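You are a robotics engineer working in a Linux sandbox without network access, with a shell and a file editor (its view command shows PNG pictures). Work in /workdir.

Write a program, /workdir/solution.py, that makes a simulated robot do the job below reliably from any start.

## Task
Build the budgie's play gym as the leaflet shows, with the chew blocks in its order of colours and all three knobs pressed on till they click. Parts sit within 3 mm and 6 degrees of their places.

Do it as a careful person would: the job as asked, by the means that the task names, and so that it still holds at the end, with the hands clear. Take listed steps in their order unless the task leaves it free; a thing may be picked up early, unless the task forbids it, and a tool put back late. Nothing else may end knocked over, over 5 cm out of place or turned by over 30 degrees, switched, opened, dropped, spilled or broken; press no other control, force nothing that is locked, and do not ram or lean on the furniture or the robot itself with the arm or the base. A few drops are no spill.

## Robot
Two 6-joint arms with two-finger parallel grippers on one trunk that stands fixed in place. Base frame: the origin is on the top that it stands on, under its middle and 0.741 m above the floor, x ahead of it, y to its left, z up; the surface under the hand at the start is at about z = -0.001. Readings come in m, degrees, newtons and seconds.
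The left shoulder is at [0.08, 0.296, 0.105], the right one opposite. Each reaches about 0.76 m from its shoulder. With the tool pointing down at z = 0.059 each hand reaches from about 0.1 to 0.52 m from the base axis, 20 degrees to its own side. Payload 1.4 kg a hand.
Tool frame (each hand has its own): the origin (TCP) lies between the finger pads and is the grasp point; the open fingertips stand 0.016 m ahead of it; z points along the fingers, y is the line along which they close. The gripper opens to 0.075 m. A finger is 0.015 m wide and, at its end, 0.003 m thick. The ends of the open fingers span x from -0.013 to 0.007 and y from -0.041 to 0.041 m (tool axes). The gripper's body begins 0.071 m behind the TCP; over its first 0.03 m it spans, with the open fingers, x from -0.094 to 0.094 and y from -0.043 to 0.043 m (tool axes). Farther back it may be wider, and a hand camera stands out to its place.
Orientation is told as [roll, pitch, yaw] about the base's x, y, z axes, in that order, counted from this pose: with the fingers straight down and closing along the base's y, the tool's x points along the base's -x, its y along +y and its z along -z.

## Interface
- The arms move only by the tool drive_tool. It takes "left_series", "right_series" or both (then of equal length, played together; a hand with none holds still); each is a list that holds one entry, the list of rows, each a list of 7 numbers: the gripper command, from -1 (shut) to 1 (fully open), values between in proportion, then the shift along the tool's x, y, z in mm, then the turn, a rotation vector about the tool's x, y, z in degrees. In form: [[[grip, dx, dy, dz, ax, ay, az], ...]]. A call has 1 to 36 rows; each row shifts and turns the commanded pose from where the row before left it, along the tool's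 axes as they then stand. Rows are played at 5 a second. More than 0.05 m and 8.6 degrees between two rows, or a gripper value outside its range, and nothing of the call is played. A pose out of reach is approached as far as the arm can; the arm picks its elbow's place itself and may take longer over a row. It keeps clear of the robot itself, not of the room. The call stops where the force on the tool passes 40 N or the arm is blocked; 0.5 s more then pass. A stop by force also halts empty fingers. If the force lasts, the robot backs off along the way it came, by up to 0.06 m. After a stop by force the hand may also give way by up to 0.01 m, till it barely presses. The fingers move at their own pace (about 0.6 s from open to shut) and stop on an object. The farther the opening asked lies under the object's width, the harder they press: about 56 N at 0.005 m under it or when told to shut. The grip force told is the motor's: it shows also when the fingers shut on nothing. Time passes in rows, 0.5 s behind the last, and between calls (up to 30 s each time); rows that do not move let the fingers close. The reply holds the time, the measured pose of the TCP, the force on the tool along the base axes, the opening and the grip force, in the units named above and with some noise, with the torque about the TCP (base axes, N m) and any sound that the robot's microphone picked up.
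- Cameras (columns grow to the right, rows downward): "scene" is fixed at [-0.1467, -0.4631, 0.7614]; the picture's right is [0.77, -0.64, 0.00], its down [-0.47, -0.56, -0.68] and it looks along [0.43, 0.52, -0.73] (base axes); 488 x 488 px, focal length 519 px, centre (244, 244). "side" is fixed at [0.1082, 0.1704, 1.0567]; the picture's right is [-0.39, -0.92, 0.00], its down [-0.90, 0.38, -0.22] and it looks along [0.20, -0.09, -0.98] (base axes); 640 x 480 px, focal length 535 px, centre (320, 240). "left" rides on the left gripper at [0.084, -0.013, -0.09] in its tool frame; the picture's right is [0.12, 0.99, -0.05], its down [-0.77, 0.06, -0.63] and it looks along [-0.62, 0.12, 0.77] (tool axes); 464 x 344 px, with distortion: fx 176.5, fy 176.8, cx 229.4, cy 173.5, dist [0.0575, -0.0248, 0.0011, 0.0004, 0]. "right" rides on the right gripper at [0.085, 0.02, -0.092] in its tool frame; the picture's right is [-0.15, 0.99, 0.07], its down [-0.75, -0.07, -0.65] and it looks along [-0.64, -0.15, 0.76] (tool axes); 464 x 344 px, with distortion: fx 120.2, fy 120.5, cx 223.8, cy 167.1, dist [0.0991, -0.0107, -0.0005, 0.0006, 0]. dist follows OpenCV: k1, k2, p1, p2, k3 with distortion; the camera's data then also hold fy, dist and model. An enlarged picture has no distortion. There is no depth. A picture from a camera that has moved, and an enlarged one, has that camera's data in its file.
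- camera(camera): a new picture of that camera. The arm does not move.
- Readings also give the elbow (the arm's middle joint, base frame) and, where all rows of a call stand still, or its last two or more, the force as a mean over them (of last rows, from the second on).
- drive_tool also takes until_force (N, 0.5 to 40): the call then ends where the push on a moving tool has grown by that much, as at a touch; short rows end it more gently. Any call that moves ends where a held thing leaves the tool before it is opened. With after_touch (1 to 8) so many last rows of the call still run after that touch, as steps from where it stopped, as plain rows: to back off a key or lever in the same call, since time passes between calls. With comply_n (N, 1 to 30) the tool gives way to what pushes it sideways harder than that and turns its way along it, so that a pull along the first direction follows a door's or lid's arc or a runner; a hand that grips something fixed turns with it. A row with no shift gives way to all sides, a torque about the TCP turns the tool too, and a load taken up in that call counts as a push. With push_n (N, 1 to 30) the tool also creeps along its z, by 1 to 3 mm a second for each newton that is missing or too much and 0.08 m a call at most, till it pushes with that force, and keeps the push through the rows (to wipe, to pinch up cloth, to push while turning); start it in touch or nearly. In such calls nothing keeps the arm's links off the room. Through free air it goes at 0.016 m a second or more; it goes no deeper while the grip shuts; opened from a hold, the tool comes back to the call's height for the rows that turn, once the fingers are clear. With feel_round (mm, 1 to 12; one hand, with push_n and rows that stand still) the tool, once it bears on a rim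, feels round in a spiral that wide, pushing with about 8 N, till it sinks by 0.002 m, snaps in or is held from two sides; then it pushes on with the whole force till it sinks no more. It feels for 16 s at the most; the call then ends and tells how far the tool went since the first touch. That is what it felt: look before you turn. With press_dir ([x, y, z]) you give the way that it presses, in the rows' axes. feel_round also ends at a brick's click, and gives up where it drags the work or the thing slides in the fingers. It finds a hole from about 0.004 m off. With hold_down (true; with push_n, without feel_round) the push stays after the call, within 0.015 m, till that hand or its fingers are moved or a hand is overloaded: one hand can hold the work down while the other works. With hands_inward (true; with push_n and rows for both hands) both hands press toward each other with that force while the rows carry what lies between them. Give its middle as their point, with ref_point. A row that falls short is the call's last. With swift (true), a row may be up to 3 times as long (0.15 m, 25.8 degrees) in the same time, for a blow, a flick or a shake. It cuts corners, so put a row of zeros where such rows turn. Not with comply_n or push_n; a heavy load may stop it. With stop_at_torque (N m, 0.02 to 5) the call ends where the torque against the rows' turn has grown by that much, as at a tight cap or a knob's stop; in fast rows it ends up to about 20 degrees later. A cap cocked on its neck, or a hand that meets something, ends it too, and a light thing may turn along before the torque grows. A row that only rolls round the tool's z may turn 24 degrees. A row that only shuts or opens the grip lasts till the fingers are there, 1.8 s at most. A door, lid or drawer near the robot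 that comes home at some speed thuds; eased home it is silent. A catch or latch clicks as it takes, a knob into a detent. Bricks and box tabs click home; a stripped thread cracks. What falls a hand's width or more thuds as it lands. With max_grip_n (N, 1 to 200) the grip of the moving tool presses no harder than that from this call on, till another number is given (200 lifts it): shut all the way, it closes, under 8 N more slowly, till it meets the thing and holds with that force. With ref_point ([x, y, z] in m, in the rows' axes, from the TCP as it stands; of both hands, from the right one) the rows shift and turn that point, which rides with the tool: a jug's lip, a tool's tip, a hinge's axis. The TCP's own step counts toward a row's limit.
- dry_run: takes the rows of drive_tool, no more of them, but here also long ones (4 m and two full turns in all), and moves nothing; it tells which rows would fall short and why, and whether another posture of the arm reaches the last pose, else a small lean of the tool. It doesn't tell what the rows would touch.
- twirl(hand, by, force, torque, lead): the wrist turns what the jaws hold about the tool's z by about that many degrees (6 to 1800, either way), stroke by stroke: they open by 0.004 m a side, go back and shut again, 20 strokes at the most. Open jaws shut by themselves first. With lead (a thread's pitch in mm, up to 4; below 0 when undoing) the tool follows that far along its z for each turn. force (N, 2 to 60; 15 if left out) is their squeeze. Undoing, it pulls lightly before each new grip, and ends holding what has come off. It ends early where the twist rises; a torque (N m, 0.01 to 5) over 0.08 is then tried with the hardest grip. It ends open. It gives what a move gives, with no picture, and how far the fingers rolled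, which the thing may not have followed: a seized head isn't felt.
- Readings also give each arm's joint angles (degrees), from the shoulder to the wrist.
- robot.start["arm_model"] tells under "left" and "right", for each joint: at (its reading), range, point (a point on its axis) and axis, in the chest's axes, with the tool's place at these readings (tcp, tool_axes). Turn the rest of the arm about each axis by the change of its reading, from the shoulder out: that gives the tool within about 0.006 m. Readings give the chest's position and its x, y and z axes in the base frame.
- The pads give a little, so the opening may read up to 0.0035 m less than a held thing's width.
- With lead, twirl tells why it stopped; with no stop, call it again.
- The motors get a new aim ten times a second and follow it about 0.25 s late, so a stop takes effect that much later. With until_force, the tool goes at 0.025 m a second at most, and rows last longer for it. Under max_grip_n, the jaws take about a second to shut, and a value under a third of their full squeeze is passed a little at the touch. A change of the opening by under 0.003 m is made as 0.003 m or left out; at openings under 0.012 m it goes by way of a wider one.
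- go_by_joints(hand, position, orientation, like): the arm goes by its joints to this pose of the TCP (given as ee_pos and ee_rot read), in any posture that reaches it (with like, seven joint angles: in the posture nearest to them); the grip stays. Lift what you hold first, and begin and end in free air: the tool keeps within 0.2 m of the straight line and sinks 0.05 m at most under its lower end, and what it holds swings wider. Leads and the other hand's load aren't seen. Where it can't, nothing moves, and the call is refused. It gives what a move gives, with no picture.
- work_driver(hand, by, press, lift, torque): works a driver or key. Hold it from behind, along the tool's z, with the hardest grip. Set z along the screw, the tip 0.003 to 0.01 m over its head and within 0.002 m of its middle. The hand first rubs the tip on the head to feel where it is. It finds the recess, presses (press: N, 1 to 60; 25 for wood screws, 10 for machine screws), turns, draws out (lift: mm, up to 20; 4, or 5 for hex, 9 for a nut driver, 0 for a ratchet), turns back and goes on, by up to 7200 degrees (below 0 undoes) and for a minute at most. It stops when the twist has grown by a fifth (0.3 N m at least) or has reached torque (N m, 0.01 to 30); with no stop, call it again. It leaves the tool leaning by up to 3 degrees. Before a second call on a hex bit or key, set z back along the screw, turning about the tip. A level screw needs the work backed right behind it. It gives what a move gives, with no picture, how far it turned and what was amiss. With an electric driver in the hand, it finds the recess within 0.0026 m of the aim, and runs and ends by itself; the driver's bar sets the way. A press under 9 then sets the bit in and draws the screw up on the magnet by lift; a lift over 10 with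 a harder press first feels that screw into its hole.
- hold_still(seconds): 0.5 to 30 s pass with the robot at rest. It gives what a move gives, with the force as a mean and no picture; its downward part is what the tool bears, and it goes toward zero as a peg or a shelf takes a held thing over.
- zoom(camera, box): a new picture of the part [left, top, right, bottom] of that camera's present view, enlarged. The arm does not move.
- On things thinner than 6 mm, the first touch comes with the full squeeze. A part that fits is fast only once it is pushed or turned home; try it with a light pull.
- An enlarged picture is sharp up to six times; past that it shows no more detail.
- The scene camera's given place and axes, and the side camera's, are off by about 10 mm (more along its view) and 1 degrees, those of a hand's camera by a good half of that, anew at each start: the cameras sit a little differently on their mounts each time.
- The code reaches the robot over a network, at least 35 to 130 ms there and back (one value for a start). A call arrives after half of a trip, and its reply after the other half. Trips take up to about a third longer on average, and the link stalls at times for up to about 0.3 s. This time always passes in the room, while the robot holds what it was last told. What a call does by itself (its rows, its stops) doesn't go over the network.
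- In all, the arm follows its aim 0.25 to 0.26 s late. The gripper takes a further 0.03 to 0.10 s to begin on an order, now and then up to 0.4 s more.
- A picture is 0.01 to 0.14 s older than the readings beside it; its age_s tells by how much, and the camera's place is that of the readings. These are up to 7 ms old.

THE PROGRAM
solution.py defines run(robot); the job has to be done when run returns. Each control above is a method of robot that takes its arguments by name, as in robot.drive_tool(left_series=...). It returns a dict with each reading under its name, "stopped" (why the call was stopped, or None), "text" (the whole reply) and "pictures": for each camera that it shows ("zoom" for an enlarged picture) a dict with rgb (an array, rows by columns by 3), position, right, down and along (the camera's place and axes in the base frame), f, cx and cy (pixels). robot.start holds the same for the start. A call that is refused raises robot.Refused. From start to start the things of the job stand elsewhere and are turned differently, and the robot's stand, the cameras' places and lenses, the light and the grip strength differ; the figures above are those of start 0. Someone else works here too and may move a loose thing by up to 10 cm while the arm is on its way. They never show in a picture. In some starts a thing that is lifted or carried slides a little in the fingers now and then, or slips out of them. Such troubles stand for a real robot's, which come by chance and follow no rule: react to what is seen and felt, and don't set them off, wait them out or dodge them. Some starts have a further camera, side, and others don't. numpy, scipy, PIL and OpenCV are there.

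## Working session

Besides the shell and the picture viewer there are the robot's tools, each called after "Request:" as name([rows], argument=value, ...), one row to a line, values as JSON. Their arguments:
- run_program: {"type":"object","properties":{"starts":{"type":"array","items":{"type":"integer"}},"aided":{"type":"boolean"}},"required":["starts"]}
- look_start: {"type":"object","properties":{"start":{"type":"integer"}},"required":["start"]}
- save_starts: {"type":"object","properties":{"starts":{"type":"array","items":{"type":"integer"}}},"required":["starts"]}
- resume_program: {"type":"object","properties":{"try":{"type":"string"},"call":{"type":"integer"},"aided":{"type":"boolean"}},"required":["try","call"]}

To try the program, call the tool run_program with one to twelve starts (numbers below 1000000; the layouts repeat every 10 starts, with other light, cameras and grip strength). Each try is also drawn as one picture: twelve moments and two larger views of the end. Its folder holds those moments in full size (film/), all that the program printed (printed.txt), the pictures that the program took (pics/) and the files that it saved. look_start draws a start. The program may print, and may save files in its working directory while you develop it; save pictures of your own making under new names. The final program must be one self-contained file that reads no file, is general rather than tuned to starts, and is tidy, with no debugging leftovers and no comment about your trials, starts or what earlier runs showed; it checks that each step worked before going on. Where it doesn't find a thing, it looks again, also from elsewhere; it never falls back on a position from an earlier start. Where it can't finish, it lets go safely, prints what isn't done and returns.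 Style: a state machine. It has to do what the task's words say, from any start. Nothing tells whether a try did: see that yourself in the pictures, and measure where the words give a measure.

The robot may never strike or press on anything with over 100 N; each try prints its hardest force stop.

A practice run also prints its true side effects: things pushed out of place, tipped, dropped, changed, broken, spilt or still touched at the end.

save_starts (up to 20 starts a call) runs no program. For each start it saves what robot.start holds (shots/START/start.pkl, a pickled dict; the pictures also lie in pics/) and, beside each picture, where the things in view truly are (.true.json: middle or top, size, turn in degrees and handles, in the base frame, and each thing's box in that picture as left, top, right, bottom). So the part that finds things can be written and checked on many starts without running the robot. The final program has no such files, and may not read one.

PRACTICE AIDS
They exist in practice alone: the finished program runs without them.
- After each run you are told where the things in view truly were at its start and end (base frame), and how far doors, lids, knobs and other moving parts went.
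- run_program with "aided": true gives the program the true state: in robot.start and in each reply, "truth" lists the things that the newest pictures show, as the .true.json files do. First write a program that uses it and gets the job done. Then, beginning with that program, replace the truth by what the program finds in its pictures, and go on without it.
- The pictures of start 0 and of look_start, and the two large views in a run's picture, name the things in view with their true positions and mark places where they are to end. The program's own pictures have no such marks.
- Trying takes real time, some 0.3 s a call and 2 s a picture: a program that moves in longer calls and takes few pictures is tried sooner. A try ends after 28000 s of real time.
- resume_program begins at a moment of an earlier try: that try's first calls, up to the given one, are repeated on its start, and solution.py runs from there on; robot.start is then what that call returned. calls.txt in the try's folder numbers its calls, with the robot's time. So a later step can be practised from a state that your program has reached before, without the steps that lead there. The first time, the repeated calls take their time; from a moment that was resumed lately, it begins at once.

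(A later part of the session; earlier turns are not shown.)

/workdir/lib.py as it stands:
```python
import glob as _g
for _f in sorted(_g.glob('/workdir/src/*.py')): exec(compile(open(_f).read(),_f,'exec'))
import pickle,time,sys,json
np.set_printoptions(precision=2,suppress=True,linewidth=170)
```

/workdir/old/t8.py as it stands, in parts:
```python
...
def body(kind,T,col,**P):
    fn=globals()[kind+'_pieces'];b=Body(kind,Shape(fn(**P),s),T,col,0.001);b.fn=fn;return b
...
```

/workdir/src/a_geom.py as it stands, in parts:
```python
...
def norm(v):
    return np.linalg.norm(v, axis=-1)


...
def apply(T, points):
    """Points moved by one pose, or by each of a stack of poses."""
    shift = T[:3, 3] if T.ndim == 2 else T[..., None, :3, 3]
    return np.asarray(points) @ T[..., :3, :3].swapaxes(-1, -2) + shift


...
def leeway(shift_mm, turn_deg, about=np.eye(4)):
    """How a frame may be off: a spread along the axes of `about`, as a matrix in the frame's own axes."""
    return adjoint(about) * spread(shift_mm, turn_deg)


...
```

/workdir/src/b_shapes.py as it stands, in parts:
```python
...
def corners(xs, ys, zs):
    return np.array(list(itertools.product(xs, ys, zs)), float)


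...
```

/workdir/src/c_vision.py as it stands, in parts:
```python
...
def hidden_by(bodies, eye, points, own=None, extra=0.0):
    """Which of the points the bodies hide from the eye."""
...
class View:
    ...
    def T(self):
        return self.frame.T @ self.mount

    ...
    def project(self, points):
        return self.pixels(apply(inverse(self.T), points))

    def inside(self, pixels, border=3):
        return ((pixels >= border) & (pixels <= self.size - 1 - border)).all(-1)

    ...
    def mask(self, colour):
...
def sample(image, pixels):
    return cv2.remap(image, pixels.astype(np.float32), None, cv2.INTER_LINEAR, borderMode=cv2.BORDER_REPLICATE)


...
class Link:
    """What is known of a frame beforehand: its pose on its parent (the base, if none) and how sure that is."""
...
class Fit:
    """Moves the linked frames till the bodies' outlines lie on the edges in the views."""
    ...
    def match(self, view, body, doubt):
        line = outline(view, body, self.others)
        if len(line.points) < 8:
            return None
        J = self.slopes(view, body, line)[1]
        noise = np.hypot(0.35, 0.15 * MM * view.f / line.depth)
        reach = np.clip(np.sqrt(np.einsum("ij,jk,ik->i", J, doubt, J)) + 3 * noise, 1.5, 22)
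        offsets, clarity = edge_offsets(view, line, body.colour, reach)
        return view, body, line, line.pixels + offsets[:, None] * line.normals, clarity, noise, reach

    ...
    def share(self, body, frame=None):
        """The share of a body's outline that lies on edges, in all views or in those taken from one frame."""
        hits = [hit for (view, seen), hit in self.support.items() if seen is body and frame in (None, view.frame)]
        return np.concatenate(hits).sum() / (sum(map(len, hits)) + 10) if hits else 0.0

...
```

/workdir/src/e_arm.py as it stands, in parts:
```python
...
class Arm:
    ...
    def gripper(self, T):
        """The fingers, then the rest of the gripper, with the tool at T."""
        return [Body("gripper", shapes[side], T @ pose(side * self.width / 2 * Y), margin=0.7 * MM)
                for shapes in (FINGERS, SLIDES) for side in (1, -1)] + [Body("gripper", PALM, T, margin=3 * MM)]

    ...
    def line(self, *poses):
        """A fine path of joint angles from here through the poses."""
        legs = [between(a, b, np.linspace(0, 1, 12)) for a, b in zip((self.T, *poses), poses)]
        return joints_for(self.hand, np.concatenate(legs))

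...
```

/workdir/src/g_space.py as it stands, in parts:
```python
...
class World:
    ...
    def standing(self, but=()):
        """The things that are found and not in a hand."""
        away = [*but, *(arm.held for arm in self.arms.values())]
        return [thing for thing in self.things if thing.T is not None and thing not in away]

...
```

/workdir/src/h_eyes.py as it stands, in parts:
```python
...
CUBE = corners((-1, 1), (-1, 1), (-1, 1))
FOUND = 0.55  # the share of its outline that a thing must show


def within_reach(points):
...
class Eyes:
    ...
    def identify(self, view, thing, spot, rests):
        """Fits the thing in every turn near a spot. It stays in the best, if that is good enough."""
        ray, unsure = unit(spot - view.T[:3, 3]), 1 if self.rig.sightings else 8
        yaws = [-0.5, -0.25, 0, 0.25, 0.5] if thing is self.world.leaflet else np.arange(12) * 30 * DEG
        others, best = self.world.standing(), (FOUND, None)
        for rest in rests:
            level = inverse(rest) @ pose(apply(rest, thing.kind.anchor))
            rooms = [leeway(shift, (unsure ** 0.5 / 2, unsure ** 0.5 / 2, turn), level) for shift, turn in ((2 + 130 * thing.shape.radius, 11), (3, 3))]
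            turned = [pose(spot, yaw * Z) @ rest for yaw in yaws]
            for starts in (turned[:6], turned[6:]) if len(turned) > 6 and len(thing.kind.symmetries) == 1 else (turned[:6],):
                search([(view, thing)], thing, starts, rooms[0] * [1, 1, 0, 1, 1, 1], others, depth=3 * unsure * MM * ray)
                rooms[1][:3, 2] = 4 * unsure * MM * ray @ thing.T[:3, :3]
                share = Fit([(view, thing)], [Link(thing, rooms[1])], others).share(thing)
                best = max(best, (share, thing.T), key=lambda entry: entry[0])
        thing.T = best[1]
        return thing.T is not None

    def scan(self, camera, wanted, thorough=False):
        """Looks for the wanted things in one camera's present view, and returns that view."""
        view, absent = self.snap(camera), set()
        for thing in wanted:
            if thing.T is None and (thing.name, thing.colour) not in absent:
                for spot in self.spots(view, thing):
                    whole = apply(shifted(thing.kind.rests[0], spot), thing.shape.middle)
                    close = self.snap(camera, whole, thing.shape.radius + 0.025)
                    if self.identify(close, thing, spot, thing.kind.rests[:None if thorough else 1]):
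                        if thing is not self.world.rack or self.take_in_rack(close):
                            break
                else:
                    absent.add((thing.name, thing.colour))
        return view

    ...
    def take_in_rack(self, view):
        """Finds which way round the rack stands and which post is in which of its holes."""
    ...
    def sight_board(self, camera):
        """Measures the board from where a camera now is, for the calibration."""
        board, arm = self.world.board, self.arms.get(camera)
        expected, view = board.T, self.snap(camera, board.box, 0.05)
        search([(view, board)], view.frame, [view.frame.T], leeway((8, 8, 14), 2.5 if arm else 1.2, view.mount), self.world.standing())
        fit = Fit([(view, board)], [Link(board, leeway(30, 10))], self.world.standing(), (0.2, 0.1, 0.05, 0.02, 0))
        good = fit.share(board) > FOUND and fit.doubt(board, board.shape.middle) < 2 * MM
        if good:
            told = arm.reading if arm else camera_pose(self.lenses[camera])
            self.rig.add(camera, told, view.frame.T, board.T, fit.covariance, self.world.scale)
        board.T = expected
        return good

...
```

View /workdir/v/a.png

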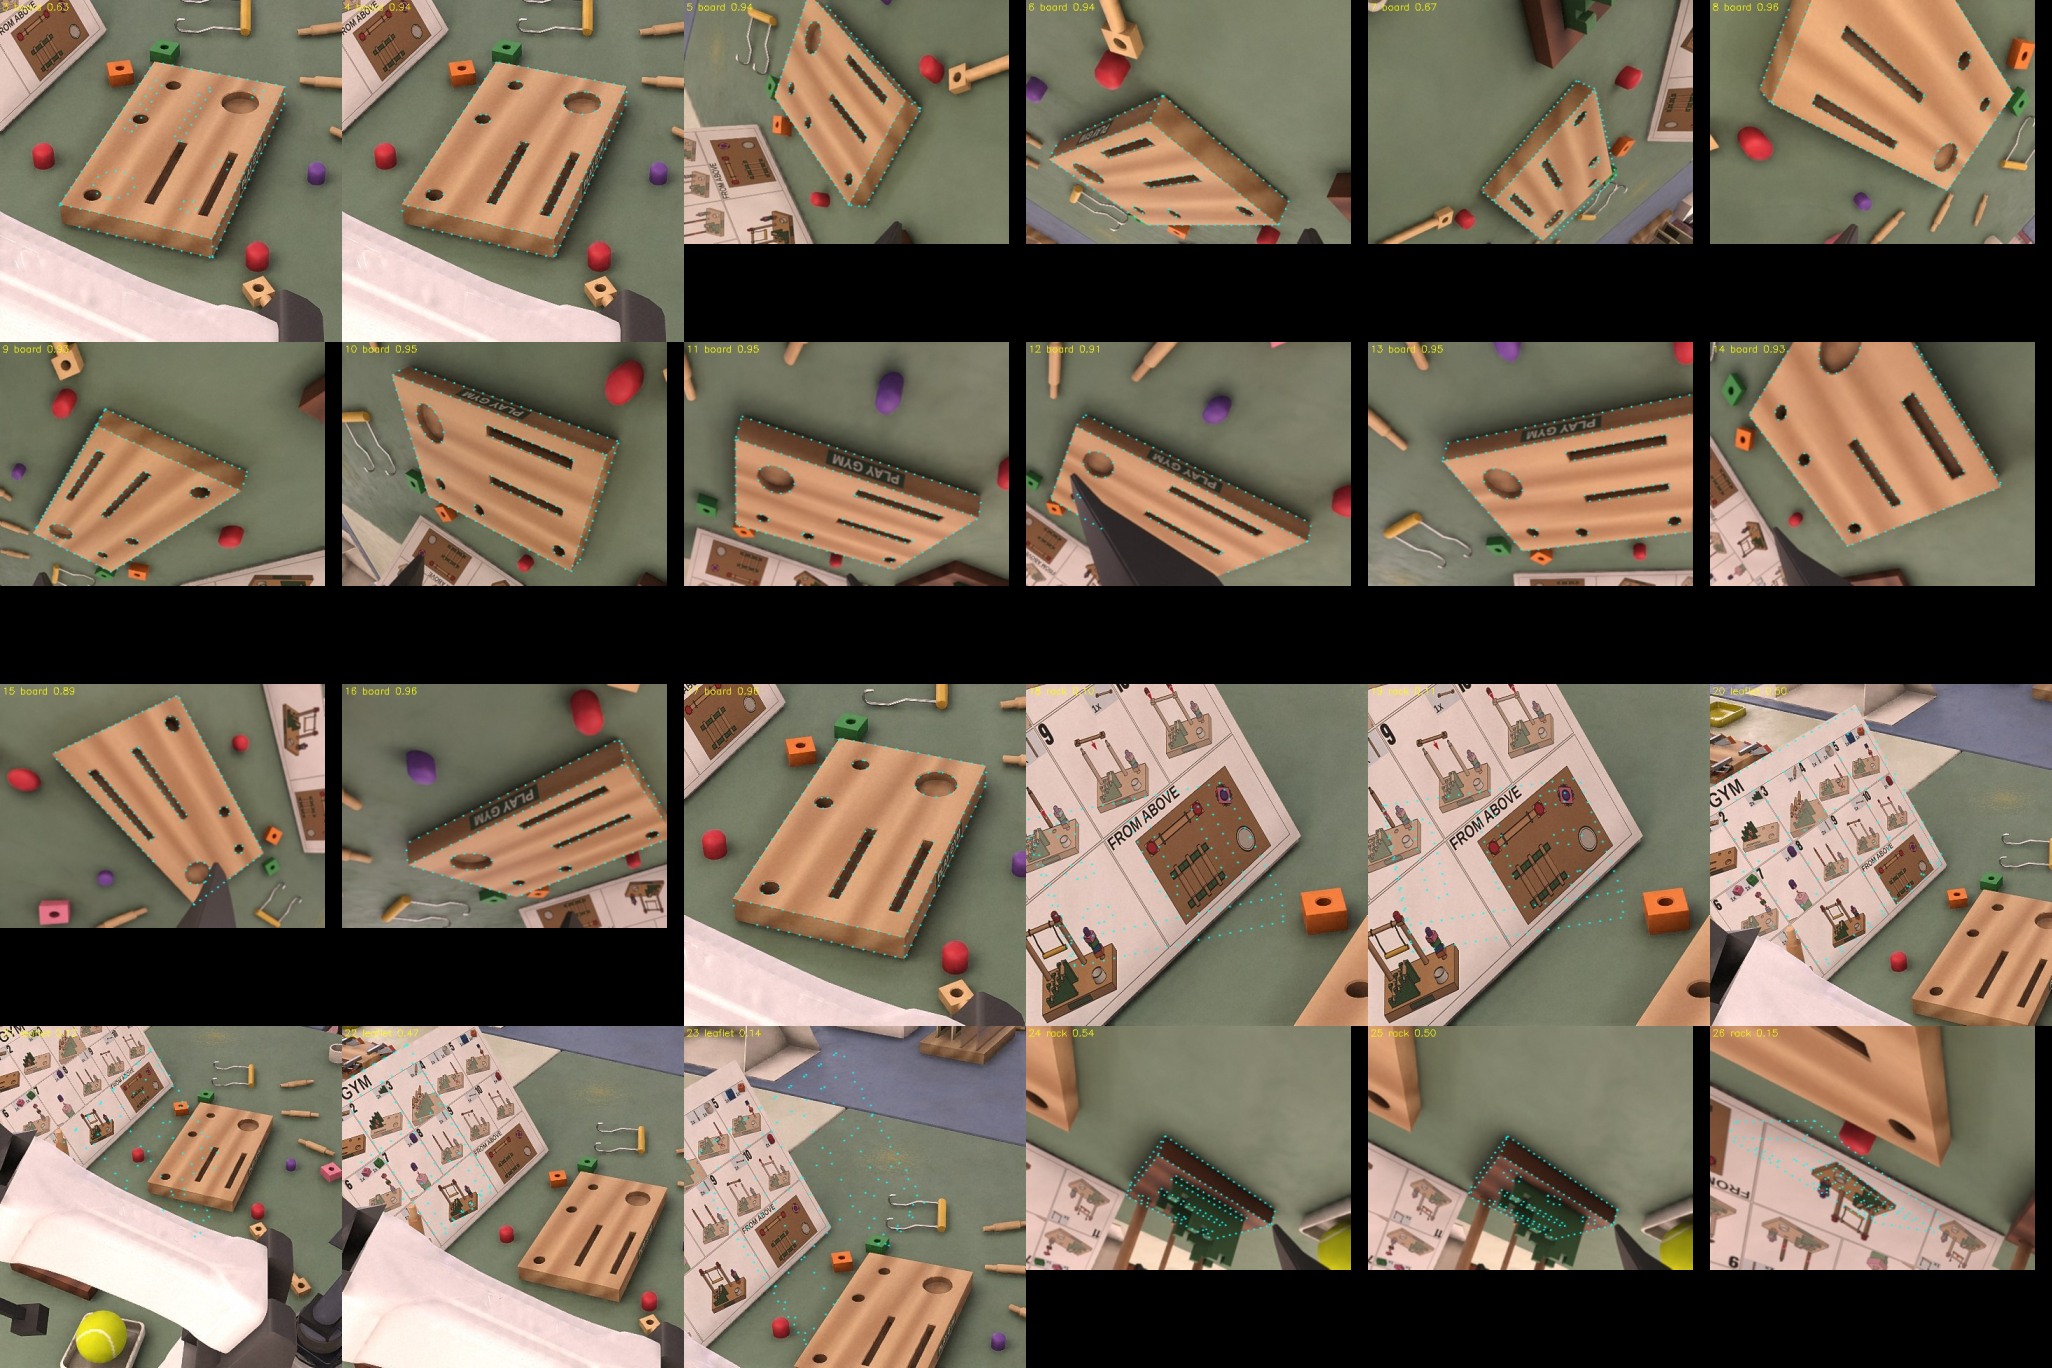

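```bash
cd /workdir && python3 - <<'E'
p='/workdir/src/c_vision.py';s=open(p).read()
s=s.replace('''        noise = np.hypot(0.35, 0.15 * MM * view.f / line.depth)''','''        noise = np.hypot(0.85 if body.name == "leaflet" else 0.35, 0.15 * MM * view.f / line.depth)''')
open(p,'w').write(s)
p='/workdir/src/h_eyes.py';s=open(p).read()
s=s.replace('''FOUND = 0.55  # the share of its outline that a thing must show
''','''FOUND = 0.55  # the share of its outline that a thing must show
FOUND_BY_NAME = {"board": 0.76, "rack": 0.3}
''')
s=s.replace("others, best = self.world.standing(), (FOUND, None)","others, best = self.world.standing(), (FOUND_BY_NAME.get(thing.name, FOUND), None)")
s=s.replace('''        thing.T = best[1]
        return thing.T is not None
''','''        thing.T = best[1]
        if thing.T is not None and thing is self.world.rack:
            self.take_in_rack(view)
        elif thing.T is not None and thing is self.world.leaflet and not self.printed(view, (120, 45), (52, 30), ["wood", "rack"]).max() > 0.4:
            thing.T = None
        return thing.T is not None

    def printed(self, view, middle, half, colours):
        """The share that each colour has of a patch of the leaflet."""
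        us, vs = (np.linspace(at - span, at + span, 12) for at, span in zip(middle, half))
        points = apply(self.world.leaflet.T, apply(PAGE, corners(us, vs, [1])) * self.world.scale * MM)
        pixels = view.project(points)
        shown = view.inside(pixels) & ~hidden_by(view.blockers + self.world.standing([self.world.leaflet]), view.T[:3, 3], points, extra=2 * MM)
        return np.array([sample(view.mask(colour), pixels[None])[0, shown].sum() for colour in colours]) / max(shown.sum(), 100)
''')
s=s.replace('''                        if thing is not self.world.rack or self.take_in_rack(close):
                            break
''','''                        break
''')
s=s.replace('''        good = fit.share(board) > FOUND and''','''        good = fit.share(board) > FOUND_BY_NAME["board"] and''')
s=s.replace('''        fit = Fit([(view, board)], [Link(board, leeway(30, 10))]''','''        if arm:
            view.blockers += arm.gripper(view.frame.T)
        fit = Fit([(view, board)], [Link(board, leeway(30, 10))]''')
open(p,'w').write(s)
E
cat > cmp.py <<'E'
exec(open('/workdir/lib.py').read())
import glob
NM={'play gym board':'board','top beam':'beam','yellow swing':'swing','ladder rung':'rung','treat cup':'cup'}
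for d in sorted(glob.glob(f'runs/{sys.argv[1]}_*')):
    try: st,truth=pickle.load(open(d+'/out.pkl','rb'))
    except Exception as e: print(d,e);continue
    n=d.split('start')[-1]
    if truth is None: truth=json.load(open(f'shots/{n}/pics/000_scene.true.json'));truth=truth if isinstance(truth,list) else truth['things']
    K=kit(st['scale']);o=[]
    for t in truth:
        nm=NM.get(t['name'],t['name']);col=None
        if 'chew block' in nm: col=nm.split()[0];nm='block'
        c=[apply(T,K[a].shape.middle)-t['centre'] for a,b,T,_ in st['things'] if a==nm and T is not None and col in(None,b)]
        if not c: o.append(nm+' MISSING');continue
        e=min(c,key=norm)*1e3
        if norm(e)>3.5: o.append('%s %s'%(nm,e.round(0)))
        if nm=='board': o.append('B%s s %.3f/%.3f'%(e.round(1),st['scale'],t['size'][0]/.28))
    print(n,'; '.join(o),[a for a,b,T,_ in st['things'] if T is None])
E
```

```text
(no output)
```

Request:
run_program(starts=[120,121,122,123,124,125,126,127,128,129])

```text
start 120: the program ran to its end; ended at 162 s after 115 calls; force stops 0; side effects: none; picture: runs/012_start120/film.png
truly, at the start (base frame, m): play gym board middle [0.304, 0.16, 0.015], turned -174.0 degrees; swing post middle [0.485, 0.461, 0.103], turned -79.0 degrees; swing post middle [0.47, 0.34, 0.103], turned 99.0 degrees; top beam middle [0.214, 0.35, 0.006], turned 170.0 degrees; yellow swing middle [0.394, -0.272, 0.009], turned -78.0 degrees; ladder side middle [0.422, 0.407, 0.054], turned 83.0 degrees; ladder side middle [0.371, 0.413, 0.054], turned 83.0 degrees; ladder rung middle [0.162, 0.004, 0.006], turned -96.0 degrees; ladder rung middle [0.256, -0.044, 0.006], turned -99.0 degrees; ladder rung middle [0.204, -0.138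, 0.006], turned -90.0 degrees; chew post middle [0.477, 0.4, 0.065], turned -113.0 degrees; orange chew block middle [0.447, -0.07, 0.009], turned -83.0 degrees; blue chew block middle [0.345, -0.116, 0.009], turned -23.0 degrees; green chew block middle [0.183, -0.315, 0.009], turned 71.0 degrees; pink chew block middle [0.502, -0.142, 0.009], turned -118.0 degrees; treat cup middle [0.398, -0.167, 0.017], turned -155.0 degrees
truly, at the end (base frame, m): play gym board middle [0.304, 0.16, 0.015], turned -174.0 degrees; swing post middle [0.485, 0.461, 0.103], turned -79.0 degrees; swing post middle [0.47, 0.34, 0.103], turned 99.0 degrees; top beam middle [0.214, 0.35, 0.006], turned 170.0 degrees; yellow swing middle [0.394, -0.272, 0.009], turned -78.0 degrees; ladder side middle [0.422, 0.407, 0.054], turned 83.0 degrees; ladder side middle [0.371, 0.413, 0.054], turned 83.0 degrees; ladder rung middle [0.162, 0.004, 0.006], turned -96.0 degrees; ladder rung middle [0.256, -0.044, 0.006], turned -99.0 degrees; ladder rung middle [0.204, -0.138, 0.006], turned -90.0 degrees; chew post middle [0.477, 0.4, 0.065], turned -113.0 degrees; orange chew block middle [0.447, -0.07, 0.009], turned -83.0 degrees; blue chew block middle [0.345, -0.116, 0.009], turned -23.0 degrees; green chew block middle [0.183, -0.315, 0.009], turned 71.0 degrees; pink chew block middle [0.502, -0.142, 0.009], turned -118.0 degrees; treat cup middle [0.398, -0.167, 0.017], turned -155.0 degrees
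clock [154.3, 115] real 135 cpu 20 scale 1.0184 table -0.0000 {'left': 12, 'right': 12, 'scene': 2}

start 121: the program ran to its end; ended at 254 s after 167 calls; force stops 0; side effects: none; picture: runs/012_start121/film.png
truly, at the start (base frame, m): play gym board middle [0.39, -0.235, 0.013], turned -69.0 degrees; swing post middle [0.438, 0.143, 0.095], turned 66.0 degrees; swing post middle [0.468, 0.034, 0.095], turned -122.0 degrees; top beam middle [0.144, -0.107, 0.004], turned -23.0 degrees; yellow swing middle [0.548, -0.481, 0.008], turned -52.0 degrees; ladder side middle [0.403, 0.075, 0.05], turned 105.0 degrees; ladder side middle [0.358, 0.062, 0.05], turned 105.0 degrees; ladder rung middle [0.252, -0.38, 0.005], turned -85.0 degrees; ladder rung middle [0.341, -0.453, 0.005], turned -58.0 degrees; ladder rung middle [0.414, -0.547, 0.005], turned -37.0 degrees; chew post middle [0.453, 0.088, 0.059], turned 86.0 degrees; orange chew block middle [0.546, -0.305, 0.007], turned -128.0 degrees; blue chew block middle [0.208, -0.582, 0.007], turned -78.0 degrees; green chew block middle [0.535, -0.372, 0.007], turned -72.0 degrees; pink chew block middle [0.189, -0.334, 0.007], turned 160.0 degrees; treat cup middle [0.406, -0.709, 0.015], turned -165.0 degrees
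truly, at the end (base frame, m): play gym board middle [0.39, -0.235, 0.013], turned -69.0 degrees; swing post middle [0.438, 0.143, 0.095], turned 66.0 degrees; swing post middle [0.468, 0.034, 0.095], turned -122.0 degrees; top beam middle [0.144, -0.107, 0.004], turned -23.0 degrees; yellow swing middle [0.548, -0.481, 0.008], turned -52.0 degrees; ladder side middle [0.403, 0.075, 0.05], turned 105.0 degrees; ladder side middle [0.358, 0.062, 0.05], turned 105.0 degrees; ladder rung middle [0.252, -0.38, 0.005], turned -85.0 degrees; ladder rung middle [0.341, -0.453, 0.005], turned -58.0 degrees; ladder rung middle [0.414, -0.547, 0.005], turned -37.0 degrees; chew post middle [0.453, 0.088, 0.059], turned 86.0 degrees; orange chew block middle [0.546, -0.305, 0.007], turned -128.0 degrees; blue chew block middle [0.208, -0.582, 0.007], turned -78.0 degrees; green chew block middle [0.535, -0.372, 0.007], turned -72.0 degrees; pink chew block middle [0.189, -0.334, 0.007], turned 160.0 degrees; treat cup middle [0.406, -0.709, 0.015], turned -165.0 degrees
SETBACK not found: block, swing
clock [253.7, 167] real 208 cpu 35 scale 0.9399 table 0.0017 {'left': 11, 'right': 12, 'scene': 2}

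start 122: the program ran to its end; ended at 296 s after 154 calls; force stops 0; side effects: none; picture: runs/012_start122/film.png
truly, at the start (base frame, m): play gym board middle [0.247, 0.053, 0.013], turned -121.0 degrees; swing post middle [0.487, 0.243, 0.096], turned 108.0 degrees; swing post middle [0.501, 0.298, 0.096], turned 71.0 degrees; top beam middle [0.236, 0.301, 0.005], turned 133.0 degrees; yellow swing middle [0.403, -0.354, 0.008], turned -99.0 degrees; ladder side middle [0.451, 0.311, 0.05], turned 76.0 degrees; ladder side middle [0.405, 0.323, 0.05], turned 76.0 degrees; ladder rung middle [0.188, -0.157, 0.006], turned -80.0 degrees; ladder rung middle [0.304, -0.188, 0.006], turned -97.0 degrees; ladder rung middle [0.251, -0.254, 0.006], turned -78.0 degrees; chew post middle [0.516, 0.353, 0.06], turned 151.0 degrees; blue chew block middle [0.447, -0.146, 0.008], turned -107.0 degrees; orange chew block middle [0.43, -0.061, 0.008], turned 71.0 degrees; green chew block middle [0.346, -0.106, 0.008], turned 110.0 degrees; pink chew block middle [0.05, -0.109, 0.008], turned -100.0 degrees; treat cup middle [0.318, -0.311, 0.015], turned -110.0 degrees
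truly, at the end (base frame, m): play gym board middle [0.247, 0.053, 0.013], turned -121.0 degrees; swing post middle [0.487, 0.243, 0.096], turned 108.0 degrees; swing post middle [0.501, 0.298, 0.096], turned 71.0 degrees; top beam middle [0.236, 0.301, 0.005], turned 133.0 degrees; yellow swing middle [0.403, -0.354, 0.008], turned -99.0 degrees; ladder side middle [0.451, 0.311, 0.05], turned 76.0 degrees; ladder side middle [0.405, 0.323, 0.05], turned 76.0 degrees; ladder rung middle [0.188, -0.157, 0.006], turned -80.0 degrees; ladder rung middle [0.304, -0.188, 0.006], turned -97.0 degrees; ladder rung middle [0.251, -0.254, 0.006], turned -78.0 degrees; chew post middle [0.516, 0.353, 0.06], turned 151.0 degrees; blue chew block middle [0.447, -0.146, 0.008], turned -107.0 degrees; orange chew block middle [0.43, -0.061, 0.008], turned 71.0 degrees; green chew block middle [0.346, -0.106, 0.008], turned 110.0 degrees; pink chew block middle [0.05, -0.109, 0.008], turned -100.0 degrees; treat cup middle [0.318, -0.311, 0.015], turned -110.0 degrees
SETBACK not found: leaflet
clock [296.0, 154] real 225 cpu 33 scale 0.9474 table -0.0002 {'left': 12, 'right': 7, 'scene': 2, 'side': 2}

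start 123: the program ran to its end; ended at 150 s after 88 calls; force stops 0; side effects: none; picture: runs/012_start123/film.png
truly, at the start (base frame, m): play gym board middle [0.349, 0.093, 0.007], turned -106.0 degrees; swing post middle [0.55, 0.273, 0.099], turned -58.0 degrees; swing post middle [0.567, 0.334, 0.099], turned 131.0 degrees; top beam middle [0.329, 0.441, -0.003], turned 154.0 degrees; yellow swing middle [0.379, -0.319, 0.001], turned -123.0 degrees; ladder side middle [0.511, 0.35, 0.048], turned 75.0 degrees; ladder side middle [0.46, 0.364, 0.048], turned 75.0 degrees; ladder rung middle [0.161, 0.037, -0.002], turned -90.0 degrees; ladder rung middle [0.293, -0.122, -0.002], turned -106.0 degrees; ladder rung middle [0.287, -0.186, -0.002], turned -93.0 degrees; chew post middle [0.584, 0.396, 0.059], turned 7.0 degrees; blue chew block middle [0.181, 0.112, 0.0], turned 104.0 degrees; orange chew block middle [0.24, -0.318, 0.0], turned 58.0 degrees; green chew block middle [0.299, -0.253, 0.0], turned -96.0 degrees; pink chew block middle [0.49, 0.062, 0.0], turned -105.0 degrees; treat cup middle [0.514, 0.152, 0.009], turned 24.0 degrees
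truly, at the end (base frame, m): play gym board middle [0.349, 0.093, 0.007], turned -106.0 degrees; swing post middle [0.55, 0.273, 0.099], turned -58.0 degrees; swing post middle [0.567, 0.334, 0.099], turned 131.0 degrees; top beam middle [0.329, 0.441, -0.003], turned 154.0 degrees; yellow swing middle [0.379, -0.319, 0.001], turned -123.0 degrees; ladder side middle [0.511, 0.35, 0.048], turned 75.0 degrees; ladder side middle [0.46, 0.364, 0.048], turned 75.0 degrees; ladder rung middle [0.161, 0.037, -0.002], turned -90.0 degrees; ladder rung middle [0.293, -0.122, -0.002], turned -106.0 degrees; ladder rung middle [0.287, -0.186, -0.002], turned -93.0 degrees; chew post middle [0.584, 0.396, 0.059], turned 7.0 degrees; blue chew block middle [0.181, 0.112, 0.0], turned 104.0 degrees; orange chew block middle [0.24, -0.318, 0.0], turned 58.0 degrees; green chew block middle [0.299, -0.253, 0.0], turned -96.0 degrees; pink chew block middle [0.49, 0.062, 0.0], turned -105.0 degrees; treat cup middle [0.514, 0.152, 0.009], turned 24.0 degrees
SETBACK not found: rack
clock [149.5, 88] real 112 cpu 15 scale 1.0550 table -0.0075 {'left': 6, 'right': 6}

start 124: the program ran to its end; ended at 155 s after 85 calls; force stops 0; side effects: none; picture: runs/012_start124/film.png
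truly, at the start (base frame, m): play gym board middle [0.36, 0.182, 0.009], turned -116.0 degrees; swing post middle [0.59, 0.502, 0.096], turned 13.0 degrees; swing post middle [0.564, 0.448, 0.096], turned 25.0 degrees; top beam middle [0.519, 0.202, 0.0], turned 85.0 degrees; yellow swing middle [0.359, -0.195, 0.003], turned -76.0 degrees; ladder side middle [0.514, 0.472, 0.048], turned 64.0 degrees; ladder side middle [0.469, 0.493, 0.048], turned 64.0 degrees; ladder rung middle [0.282, -0.005, 0.0], turned -97.0 degrees; ladder rung middle [0.256, -0.042, 0.0], turned -117.0 degrees; ladder rung middle [0.24, -0.089, 0.0], turned -95.0 degrees; chew post middle [0.538, 0.394, 0.058], turned 115.0 degrees; blue chew block middle [0.443, -0.081, 0.003], turned -137.0 degrees; orange chew block middle [0.345, -0.081, 0.003], turned 157.0 degrees; green chew block middle [0.464, 0.083, 0.003], turned 153.0 degrees; pink chew block middle [0.501, -0.151, 0.003], turned 70.0 degrees; treat cup middle [0.134, 0.158, 0.011], turned -12.0 degrees
truly, at the end (base frame, m): play gym board middle [0.36, 0.182, 0.009], turned -116.0 degrees; swing post middle [0.59, 0.502, 0.096], turned 13.0 degrees; swing post middle [0.564, 0.448, 0.096], turned 25.0 degrees; top beam middle [0.519, 0.202, 0.0], turned 85.0 degrees; yellow swing middle [0.359, -0.195, 0.003], turned -76.0 degrees; ladder side middle [0.514, 0.472, 0.048], turned 64.0 degrees; ladder side middle [0.469, 0.493, 0.048], turned 64.0 degrees; ladder rung middle [0.282, -0.005, 0.0], turned -97.0 degrees; ladder rung middle [0.256, -0.042, 0.0], turned -117.0 degrees; ladder rung middle [0.24, -0.089, 0.0], turned -95.0 degrees; chew post middle [0.538, 0.394, 0.058], turned 115.0 degrees; blue chew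 block middle [0.443, -0.081, 0.003], turned -137.0 degrees; orange chew block middle [0.345, -0.081, 0.003], turned 157.0 degrees; green chew block middle [0.464, 0.083, 0.003], turned 153.0 degrees; pink chew block middle [0.501, -0.151, 0.003], turned 70.0 degrees; treat cup middle [0.134, 0.158, 0.011], turned -12.0 degrees
SETBACK not found: rack
clock [154.3, 85] real 120 cpu 18 scale 1.0039 table -0.0065 {'left': 6, 'right': 6, 'scene': 1, 'side': 1}

start 125: the program ran to its end; ended at 222 s after 137 calls; force stops 0; side effects: none; picture: runs/012_start125/film.png
truly, at the start (base frame, m): play gym board middle [0.224, 0.109, 0.004], turned 168.0 degrees; swing post middle [0.544, 0.472, 0.087], turned -89.0 degrees; swing post middle [0.531, 0.36, 0.087], turned -73.0 degrees; top beam middle [0.23, 0.423, -0.004], turned 159.0 degrees; yellow swing middle [0.441, -0.232, 0.0], turned -97.0 degrees; ladder side middle [0.486, 0.422, 0.041], turned 83.0 degrees; ladder side middle [0.439, 0.427, 0.041], turned 83.0 degrees; ladder rung middle [0.268, -0.032, -0.003], turned -110.0 degrees; ladder rung middle [0.216, -0.082, -0.003], turned -81.0 degrees; ladder rung middle [0.209, -0.188, -0.003], turned -124.0 degrees; chew post middle [0.538, 0.416, 0.051], turned -11.0 degrees; orange chew block middle [0.562, -0.127, -0.001], turned -85.0 degrees; blue chew block middle [0.309, -0.155, -0.001], turned -163.0 degrees; green chew block middle [0.384, -0.139, -0.001], turned 82.0 degrees; pink chew block middle [0.49, -0.114, -0.001], turned 156.0 degrees; treat cup middle [0.121, -0.044, 0.006], turned -56.0 degrees
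truly, at the end (base frame, m): play gym board middle [0.224, 0.109, 0.004], turned 168.0 degrees; swing post middle [0.544, 0.472, 0.087], turned -89.0 degrees; swing post middle [0.531, 0.36, 0.087], turned -73.0 degrees; top beam middle [0.23, 0.423, -0.004], turned 159.0 degrees; yellow swing middle [0.441, -0.232, 0.0], turned -97.0 degrees; ladder side middle [0.486, 0.422, 0.041], turned 83.0 degrees; ladder side middle [0.439, 0.427, 0.041], turned 83.0 degrees; ladder rung middle [0.268, -0.032, -0.003], turned -110.0 degrees; ladder rung middle [0.216, -0.082, -0.003], turned -81.0 degrees; ladder rung middle [0.209, -0.188, -0.003], turned -124.0 degrees; chew post middle [0.538, 0.416, 0.051], turned -11.0 degrees; orange chew block middle [0.562, -0.127, -0.001], turned -85.0 degrees; blue chew block middle [0.309, -0.155, -0.001], turned -163.0 degrees; green chew block middle [0.384, -0.139, -0.001], turned 82.0 degrees; pink chew block middle [0.49, -0.114, -0.001], turned 156.0 degrees; treat cup middle [0.121, -0.044, 0.006], turned -56.0 degrees
clock [216.5, 137] real 176 cpu 27 scale 0.9484 table -0.0087 {'left': 9, 'scene': 2, 'right': 6}

start 126: the program ran to its end; ended at 222 s after 184 calls; force stops 0; side effects: none; picture: runs/012_start126/film.png
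truly, at the start (base frame, m): play gym board middle [0.334, -0.186, 0.009], turned -96.0 degrees; swing post middle [0.447, 0.118, 0.099], turned 134.0 degrees; swing post middle [0.435, -0.005, 0.099], turned -57.0 degrees; top beam middle [0.1, -0.066, 0.0], turned 111.0 degrees; yellow swing middle [0.462, -0.593, 0.004], turned -132.0 degrees; ladder side middle [0.385, 0.062, 0.049], turned 84.0 degrees; ladder side middle [0.334, 0.067, 0.049], turned 84.0 degrees; ladder rung middle [0.257, -0.405, 0.001], turned -88.0 degrees; ladder rung middle [0.34, -0.456, 0.001], turned -84.0 degrees; ladder rung middle [0.355, -0.489, 0.001], turned -77.0 degrees; chew post middle [0.441, 0.057, 0.06], turned 123.0 degrees; orange chew block middle [0.647, -0.497, 0.003], turned -158.0 degrees; blue chew block middle [0.463, -0.139, 0.003], turned 100.0 degrees; green chew block middle [0.182, -0.217, 0.003], turned 171.0 degrees; pink chew block middle [0.434, -0.428, 0.003], turned -130.0 degrees; treat cup middle [0.246, -0.522, 0.011], turned 18.0 degrees
truly, at the end (base frame, m): play gym board middle [0.334, -0.186, 0.009], turned -96.0 degrees; swing post middle [0.447, 0.118, 0.099], turned 134.0 degrees; swing post middle [0.435, -0.005, 0.099], turned -57.0 degrees; top beam middle [0.1, -0.066, 0.0], turned 111.0 degrees; yellow swing middle [0.462, -0.593, 0.004], turned -132.0 degrees; ladder side middle [0.385, 0.062, 0.049], turned 84.0 degrees; ladder side middle [0.334, 0.067, 0.049], turned 84.0 degrees; ladder rung middle [0.257, -0.405, 0.001], turned -88.0 degrees; ladder rung middle [0.34, -0.456, 0.001], turned -84.0 degrees; ladder rung middle [0.355, -0.489, 0.001], turned -77.0 degrees; chew post middle [0.441, 0.057, 0.06], turned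 123.0 degrees; orange chew block middle [0.647, -0.497, 0.003], turned -158.0 degrees; blue chew block middle [0.463, -0.139, 0.003], turned 100.0 degrees; green chew block middle [0.182, -0.217, 0.003], turned 171.0 degrees; pink chew block middle [0.434, -0.428, 0.003], turned -130.0 degrees; treat cup middle [0.246, -0.522, 0.011], turned 18.0 degrees
clock [215.2, 184] real 202 cpu 35 scale 1.0278 table -0.0045 {'left': 12, 'right': 11, 'scene': 2, 'side': 2}

start 127: the program ran to its end; ended at 178 s after 116 calls; force stops 0; side effects: none; picture: runs/012_start127/film.png
truly, at the start (base frame, m): play gym board middle [0.344, 0.089, 0.013], turned -103.0 degrees; swing post middle [0.519, 0.313, 0.099], turned -146.0 degrees; swing post middle [0.493, 0.259, 0.099], turned 129.0 degrees; top beam middle [0.203, 0.303, 0.004], turned -84.0 degrees; yellow swing middle [0.388, -0.318, 0.008], turned -64.0 degrees; ladder side middle [0.47, 0.337, 0.052], turned 64.0 degrees; ladder side middle [0.426, 0.359, 0.052], turned 64.0 degrees; ladder rung middle [0.309, -0.102, 0.005], turned -126.0 degrees; ladder rung middle [0.25, -0.14, 0.005], turned -92.0 degrees; ladder rung middle [0.264, -0.192, 0.005], turned -99.0 degrees; chew post middle [0.545, 0.367, 0.062], turned 59.0 degrees; orange chew block middle [0.395, -0.175, 0.007], turned -122.0 degrees; blue chew block middle [0.023, -0.086, 0.007], turned 116.0 degrees; green chew block middle [0.25, -0.244, 0.007], turned 44.0 degrees; pink chew block middle [0.166, 0.01, 0.007], turned 124.0 degrees; treat cup middle [0.146, -0.148, 0.015], turned 8.0 degrees
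truly, at the end (base frame, m): play gym board middle [0.344, 0.089, 0.013], turned -103.0 degrees; swing post middle [0.519, 0.313, 0.099], turned -146.0 degrees; swing post middle [0.493, 0.259, 0.099], turned 129.0 degrees; top beam middle [0.203, 0.303, 0.004], turned -84.0 degrees; yellow swing middle [0.388, -0.318, 0.008], turned -64.0 degrees; ladder side middle [0.47, 0.337, 0.052], turned 64.0 degrees; ladder side middle [0.426, 0.359, 0.052], turned 64.0 degrees; ladder rung middle [0.309, -0.102, 0.005], turned -126.0 degrees; ladder rung middle [0.25, -0.14, 0.005], turned -92.0 degrees; ladder rung middle [0.264, -0.192, 0.005], turned -99.0 degrees; chew post middle [0.545, 0.367, 0.062], turned 59.0 degrees; orange chew block middle [0.395, -0.175, 0.007], turned -122.0 degrees; blue chew block middle [0.023, -0.086, 0.007], turned 116.0 degrees; green chew block middle [0.25, -0.244, 0.007], turned 44.0 degrees; pink chew block middle [0.166, 0.01, 0.007], turned 124.0 degrees; treat cup middle [0.146, -0.148, 0.015], turned 8.0 degrees
clock [174.5, 116] real 144 cpu 21 scale 0.9899 table 0.0003 {'left': 12, 'right': 11, 'scene': 2}

start 128: the program ran to its end; ended at 153 s after 109 calls; force stops 0; side effects: none; picture: runs/012_start128/film.png
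truly, at the start (base frame, m): play gym board middle [0.376, 0.131, 0.014], turned -109.0 degrees; swing post middle [0.477, 0.358, 0.098], turned -45.0 degrees; swing post middle [0.453, 0.305, 0.098], turned 82.0 degrees; top beam middle [0.202, 0.283, 0.005], turned -129.0 degrees; yellow swing middle [0.43, -0.293, 0.009], turned -119.0 degrees; ladder side middle [0.429, 0.38, 0.052], turned 65.0 degrees; ladder side middle [0.385, 0.4, 0.052], turned 65.0 degrees; ladder rung middle [0.21, -0.039, 0.006], turned -87.0 degrees; ladder rung middle [0.302, -0.099, 0.006], turned -99.0 degrees; ladder rung middle [0.201, -0.177, 0.006], turned -124.0 degrees; chew post middle [0.502, 0.411, 0.062], turned -128.0 degrees; orange chew block middle [0.544, -0.131, 0.008], turned 16.0 degrees; blue chew block middle [0.189, 0.178, 0.008], turned 110.0 degrees; green chew block middle [0.295, -0.202, 0.008], turned -179.0 degrees; pink chew block middle [0.303, -0.3, 0.008], turned -96.0 degrees; treat cup middle [0.091, 0.045, 0.016], turned 130.0 degrees
truly, at the end (base frame, m): play gym board middle [0.376, 0.131, 0.014], turned -109.0 degrees; swing post middle [0.477, 0.358, 0.098], turned -45.0 degrees; swing post middle [0.453, 0.305, 0.098], turned 82.0 degrees; top beam middle [0.202, 0.283, 0.005], turned -129.0 degrees; yellow swing middle [0.43, -0.293, 0.009], turned -119.0 degrees; ladder side middle [0.429, 0.38, 0.052], turned 65.0 degrees; ladder side middle [0.385, 0.4, 0.052], turned 65.0 degrees; ladder rung middle [0.21, -0.039, 0.006], turned -87.0 degrees; ladder rung middle [0.302, -0.099, 0.006], turned -99.0 degrees; ladder rung middle [0.201, -0.177, 0.006], turned -124.0 degrees; chew post middle [0.502, 0.411, 0.062], turned -128.0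 degrees; orange chew block middle [0.544, -0.131, 0.008], turned 16.0 degrees; blue chew block middle [0.189, 0.178, 0.008], turned 110.0 degrees; green chew block middle [0.295, -0.202, 0.008], turned -179.0 degrees; pink chew block middle [0.303, -0.3, 0.008], turned -96.0 degrees; treat cup middle [0.091, 0.045, 0.016], turned 130.0 degrees
clock [144.5, 109] real 131 cpu 20 scale 0.9703 table 0.0008 {'left': 12, 'right': 12, 'scene': 2, 'side': 2}

start 129: the program ran to its end; ended at 202 s after 150 calls; force stops 0; side effects: none; picture: runs/012_start129/film.png
truly, at the start (base frame, m): play gym board middle [0.247, -0.117, 0.01], turned -173.0 degrees; swing post middle [0.432, 0.19, 0.098], turned -8.0 degrees; swing post middle [0.462, 0.071, 0.098], turned 52.0 degrees; top beam middle [0.129, 0.114, 0.0], turned 179.0 degrees; yellow swing middle [0.464, -0.497, 0.004], turned -130.0 degrees; ladder side middle [0.392, 0.117, 0.049], turned 104.0 degrees; ladder side middle [0.343, 0.104, 0.049], turned 104.0 degrees; ladder rung middle [0.289, -0.27, 0.001], turned -91.0 degrees; ladder rung middle [0.307, -0.375, 0.001], turned -106.0 degrees; ladder rung middle [0.371, -0.437, 0.001], turned -90.0 degrees; chew post middle [0.447, 0.13, 0.06], turned -175.0 degrees; blue chew block middle [0.262, -0.47, 0.004], turned 86.0 degrees; orange chew block middle [0.242, -0.388, 0.004], turned 135.0 degrees; green chew block middle [0.154, -0.582, 0.004], turned 88.0 degrees; pink chew block middle [0.394, -0.605, 0.004], turned -110.0 degrees; treat cup middle [0.139, -0.453, 0.012], turned -79.0 degrees
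truly, at the end (base frame, m): play gym board middle [0.247, -0.117, 0.01], turned -173.0 degrees; swing post middle [0.432, 0.19, 0.098], turned -8.0 degrees; swing post middle [0.462, 0.071, 0.098], turned 52.0 degrees; top beam middle [0.129, 0.114, 0.0], turned 179.0 degrees; yellow swing middle [0.464, -0.497, 0.004], turned -130.0 degrees; ladder side middle [0.392, 0.117, 0.049], turned 104.0 degrees; ladder side middle [0.343, 0.104, 0.049], turned 104.0 degrees; ladder rung middle [0.289, -0.27, 0.001], turned -91.0 degrees; ladder rung middle [0.307, -0.375, 0.001], turned -106.0 degrees; ladder rung middle [0.371, -0.437, 0.001], turned -90.0 degrees; chew post middle [0.447, 0.13, 0.06], turned -175.0 degrees; blue chew block middle [0.262, -0.47, 0.004], turned 86.0 degrees; orange chew block middle [0.242, -0.388, 0.004], turned 135.0 degrees; green chew block middle [0.154, -0.582, 0.004], turned 88.0 degrees; pink chew block middle [0.394, -0.605, 0.004], turned -110.0 degrees; treat cup middle [0.139, -0.453, 0.012], turned -79.0 degrees
clock [201.5, 150] real 175 cpu 27 scale 1.0201 table -0.0063 {'left': 12, 'right': 12, 'scene': 2}
```

```bash
cd /workdir && python3 cmp.py 012; for n in 122 123 124 125; do echo == $n; grep -E "sight_board|rack|leaflet|board" runs/012_start$n/log.txt | awk '{printf "%s:%s%s ", $4,substr($6,1,1),$7}'; echo; done; grep -E "swing|block" runs/012_start121/log.txt | awk '{printf "%s:%s%s ", $4,substr($6,1,1),$7}'
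```

```text
120 board [ 8. -3.  2.]; B[ 7.8 -3.2  1.8] s 1.018/1.018; swing post [15. -8.  2.]; swing post [13. -8.  2.]; beam [14. -2.  2.]; swing [-2. -5.  1.]; ladder side [14. -7.  2.]; ladder side [15. -6.  2.]; rung [6. 0. 3.]; rung [ 4. -2.  3.]; chew post [14. -8.  2.]; block [ 5. -5.  4.]; block [ 2. -4.  1.]; block [ 2. -7.  3.]; cup [ 1. -5.  2.] []
121 board [-12. -13.   4.]; B[-11.6 -13.1   4.2] s 0.940/0.939; swing post [ -0. -15.   3.]; swing post [ -4. -16.   4.]; beam [-9. -4.  4.]; swing MISSING; ladder side [ -3. -15.   3.]; ladder side [ -3. -13.   3.]; rung [ 72. -85.   3.]; rung [-17. -12.   3.]; rung [-20. -13.   3.]; chew post [ -2. -15.   4.]; block [-12. -15.   2.]; block [-26.  -7.   3.]; block MISSING; block [-15.  -5.   3.]; cup [-31. -10.   3.] ['block', 'swing']
122 board [ 3. -1.  2.]; B[ 2.9 -1.1  2.5] s 0.947/0.946; swing post [ 5. -4.  0.]; swing post [ 6. -4. -0.]; beam MISSING; swing MISSING; ladder side [ 6. -4.  0.]; ladder side [ 6. -3.  0.]; rung MISSING; rung MISSING; rung MISSING; chew post [ 6. -4. -0.]; block MISSING; block MISSING; block MISSING; block MISSING; cup MISSING ['leaflet', 'rung', 'rung', 'rung', 'red knob', 'red knob', 'block', 'block', 'block', 'block', 'beam', 'cup', 'purple knob', 'swing']
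123 board [-9. -5.  3.]; B[-9.1 -5.3  2.9] s 1.055/1.057; swing post MISSING; swing post MISSING; beam MISSING; swing MISSING; ladder side MISSING; ladder side MISSING; rung MISSING; rung MISSING; rung MISSING; chew post MISSING; block MISSING; block MISSING; block MISSING; block MISSING; cup MISSING ['rack', 'ladder side', 'ladder side', 'rung', 'rung', 'rung', 'swing post', 'swing post', 'red knob', 'red knob', 'block', 'block', 'block', 'block', 'chew post', 'beam', 'cup', 'purple knob', 'swing']
124 board [-7.  5.  1.]; B[-7.3  4.6  1. ] s 1.004/1.004; swing post MISSING; swing post MISSING; beam MISSING; swing MISSING; ladder side MISSING; ladder side MISSING; rung MISSING; rung MISSING; rung MISSING; chew post MISSING; block MISSING; block MISSING; block MISSING; block MISSING; cup MISSING ['rack', 'ladder side', 'ladder side', 'rung', 'rung', 'rung', 'swing post', 'swing post', 'red knob', 'red knob', 'block', 'block', 'block', 'block', 'chew post', 'beam', 'cup', 'purple knob', 'swing']
125 board [ 2. -3.  3.]; B[ 2.  -3.3  3. ] s 0.948/0.946; swing post [ 11. -10.   1.]; swing post [  9. -11.   1.]; beam [ 9. -4.  1.]; swing [-7. -9.  1.]; ladder side [ 10. -10.   2.]; ladder side [10. -8.  2.]; rung [-0. -5.  4.]; rung [-3. -3.  2.]; rung [-7. -3.  0.]; chew post [ 10. -11.   1.]; block [ -2. -12.   5.]; block [-2. -6.  5.]; block [-0. -8.  7.]; block [ -3. -11.   3.]; cup [-2. -1.  3.] []
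126 board [-10.  -6.   3.]; B[-9.5 -5.9  3.4] s 1.028/1.025; swing post [ -4. -12.   9.]; swing post [ -6. -11.   8.]; beam [-7. -2.  0.]; swing [-19. -11.   3.]; ladder side [ -5. -10.   9.]; ladder side [-5. -9.  9.]; rung [-14.  -6.   2.]; rung [-15.  -9.   3.]; rung [-14.  -9.   0.]; chew post [ -5. -12.   9.]; block [-16. -16.   3.]; block [-9. -7.  4.]; block [-10.  -2.   5.]; block [-15. -10.   7.]; cup [-16.  -4.   4.] []
127 board [-7. -1.  4.]; B[-7.2 -1.   3.6] s 0.990/0.989; swing post [-2. -4.  4.]; swing post [-4. -3.  4.]; beam [-4.  1.  2.]; swing [-13.  -2.   2.]; ladder side [-2. -4.  4.]; ladder side [-2. -3.  4.]; rung [-9. -0.  4.]; rung [-7.  2.  6.]; rung [-8.  1.  6.]; chew post [-2. -5.  4.]; block [-10.  -2.   4.]; block [-10.   3.   2.]; block [-10.   1.   4.]; block [-9.  1.  2.]; cup [-9.  2.  3.] []
128 board [ 1. -3.  3.]; B[ 0.6 -2.7  2.8] s 0.970/0.971; swing post [ 1. -4.  3.]; swing post [ 0. -4.  3.]; beam [ 2. -1.  3.]; ladder side [ 0. -4.  2.]; ladder side [ 0. -3.  2.]; rung [ 1. -1.  4.]; rung [-0. -1.  4.]; chew post [ 0. -4.  2.]; block [-1. -1.  3.]; block [ 1. -3.  2.]; block [-0. -0.  4.]; block [-0. -2.  3.] []
129 board [ 7. -4.  1.]; B[ 6.6 -4.3  0.5] s 1.020/1.021; swing post [15. -9.  4.]; swing post [ 12. -10.   4.]; beam [14. -1.  1.]; swing [ 1. -9.  0.]; ladder side [14. -8.  4.]; ladder side [13. -7.  3.]; rung [ 6. -5.  1.]; rung [ 3. -5. -0.]; rung [ 2. -7.  0.]; chew post [14. -9.  3.]; block [ 2. -4.  2.]; block [ 4. -4.  3.]; block [-1. -7.  5.]; cup [-1.  3. -2.] []
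== 122
3:b0.62 4:b0.94 5:b0.95 6:b0.95 7:b0.95 8:b0.95 9:b0.95 10:b0.94 11:b0.51 12:b0.47 13:b0.49 14:b0.47 15:b0.50 16:b0.95 17:b0.93 18:b0.91 19:l0.62 20:r0.63 21:r0.34 23:r0.56 24:r0.35 25:b0.93 26:b0.95 27:b0.94 28:b0.94 29:b0.92 30:b0.92 31:b0.94 32:b0.93 33:b0.93 34:b0.91 35:b0.95 36:b0.94 37:b0.93 38:b0.89 39:l0.39 40:l0.64 41:l0.71 42:l0.58 43:l0.24 44:l0.45 45:l0.18 46:l0.36 47:l0.30 48:r0.31 49:r0.19 50:r0.66 51:r0.20 52:l0.14 53:l0.13 54:l0.22 55:l0.32 56:l0.27 57:l0.13 58:l0.15 60:r0.65 61:r0.50 62:l0.09 63:l0.26 64:l0.18 65:l0.25 66:l0.69 67:l0.50 68:l0.32 69:l0.20 70:l0.26 71:l0.31 72:l0.40 
== 123
3:b0.31 4:b0.65 5:b0.26 6:b0.33 7:b0.15 8:b0.11 9:b0.06 10:b0.23 11:b0.36 12:b0.76 13:b0.94 14:b0.93 15:b0.95 16:b0.95 17:b0.94 18:b0.95 19:b0.90 20:b0.92 21:b0.93 22:b0.96 23:b0.85 24:b0.93 25:b0.72 26:l0.31 27:l0.23 28:l0.48 29:l0.27 30:l0.42 31:l0.58 32:l0.93 
== 124
3:b0.61 4:b0.90 6:b0.92 7:b0.93 8:b0.92 9:b0.93 10:b0.94 11:b0.94 12:b0.90 13:b0.94 14:b0.90 15:b0.92 16:b0.93 17:b0.94 18:b0.86 19:b0.93 20:l0.47 21:l0.63 22:l0.71 23:l0.79 24:l0.51 26:l0.86 27:r0.14 28:r0.03 
== 125
3:b0.92 4:b0.93 6:b0.95 7:b0.50 8:b0.40 9:b0.30 10:b0.94 11:b0.95 12:b0.62 13:b0.66 14:b0.46 15:b0.49 16:b0.60 17:b0.37 18:b0.90 19:r0.65 20:r0.51 21:l0.89 22:l0.54 23:l0.41 24:l0.78 25:l0.39 27:l0.34 28:l0.47 29:l0.38 30:l0.42 31:l0.40 32:l0.53 33:l0.49 34:l0.40 35:l0.22 36:l0.24 37:l0.15 38:l0.41 39:l0.45 40:l0.29 41:l0.18 42:l0.45 43:l0.19 44:l0.42 45:l0.38 46:l0.46 47:l0.60 48:b0.94 49:b0.94 50:b0.96 51:b0.95 52:b0.77 53:b0.95 54:b0.92 55:b0.93 56:b0.95 57:b0.94 58:b0.94 59:b0.95 60:b0.88 61:r0.65 62:r0.50 63:l0.77 
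65:b0.88 70:b0.00 71:b0.92 82:b0.00 88:b0.84 
```

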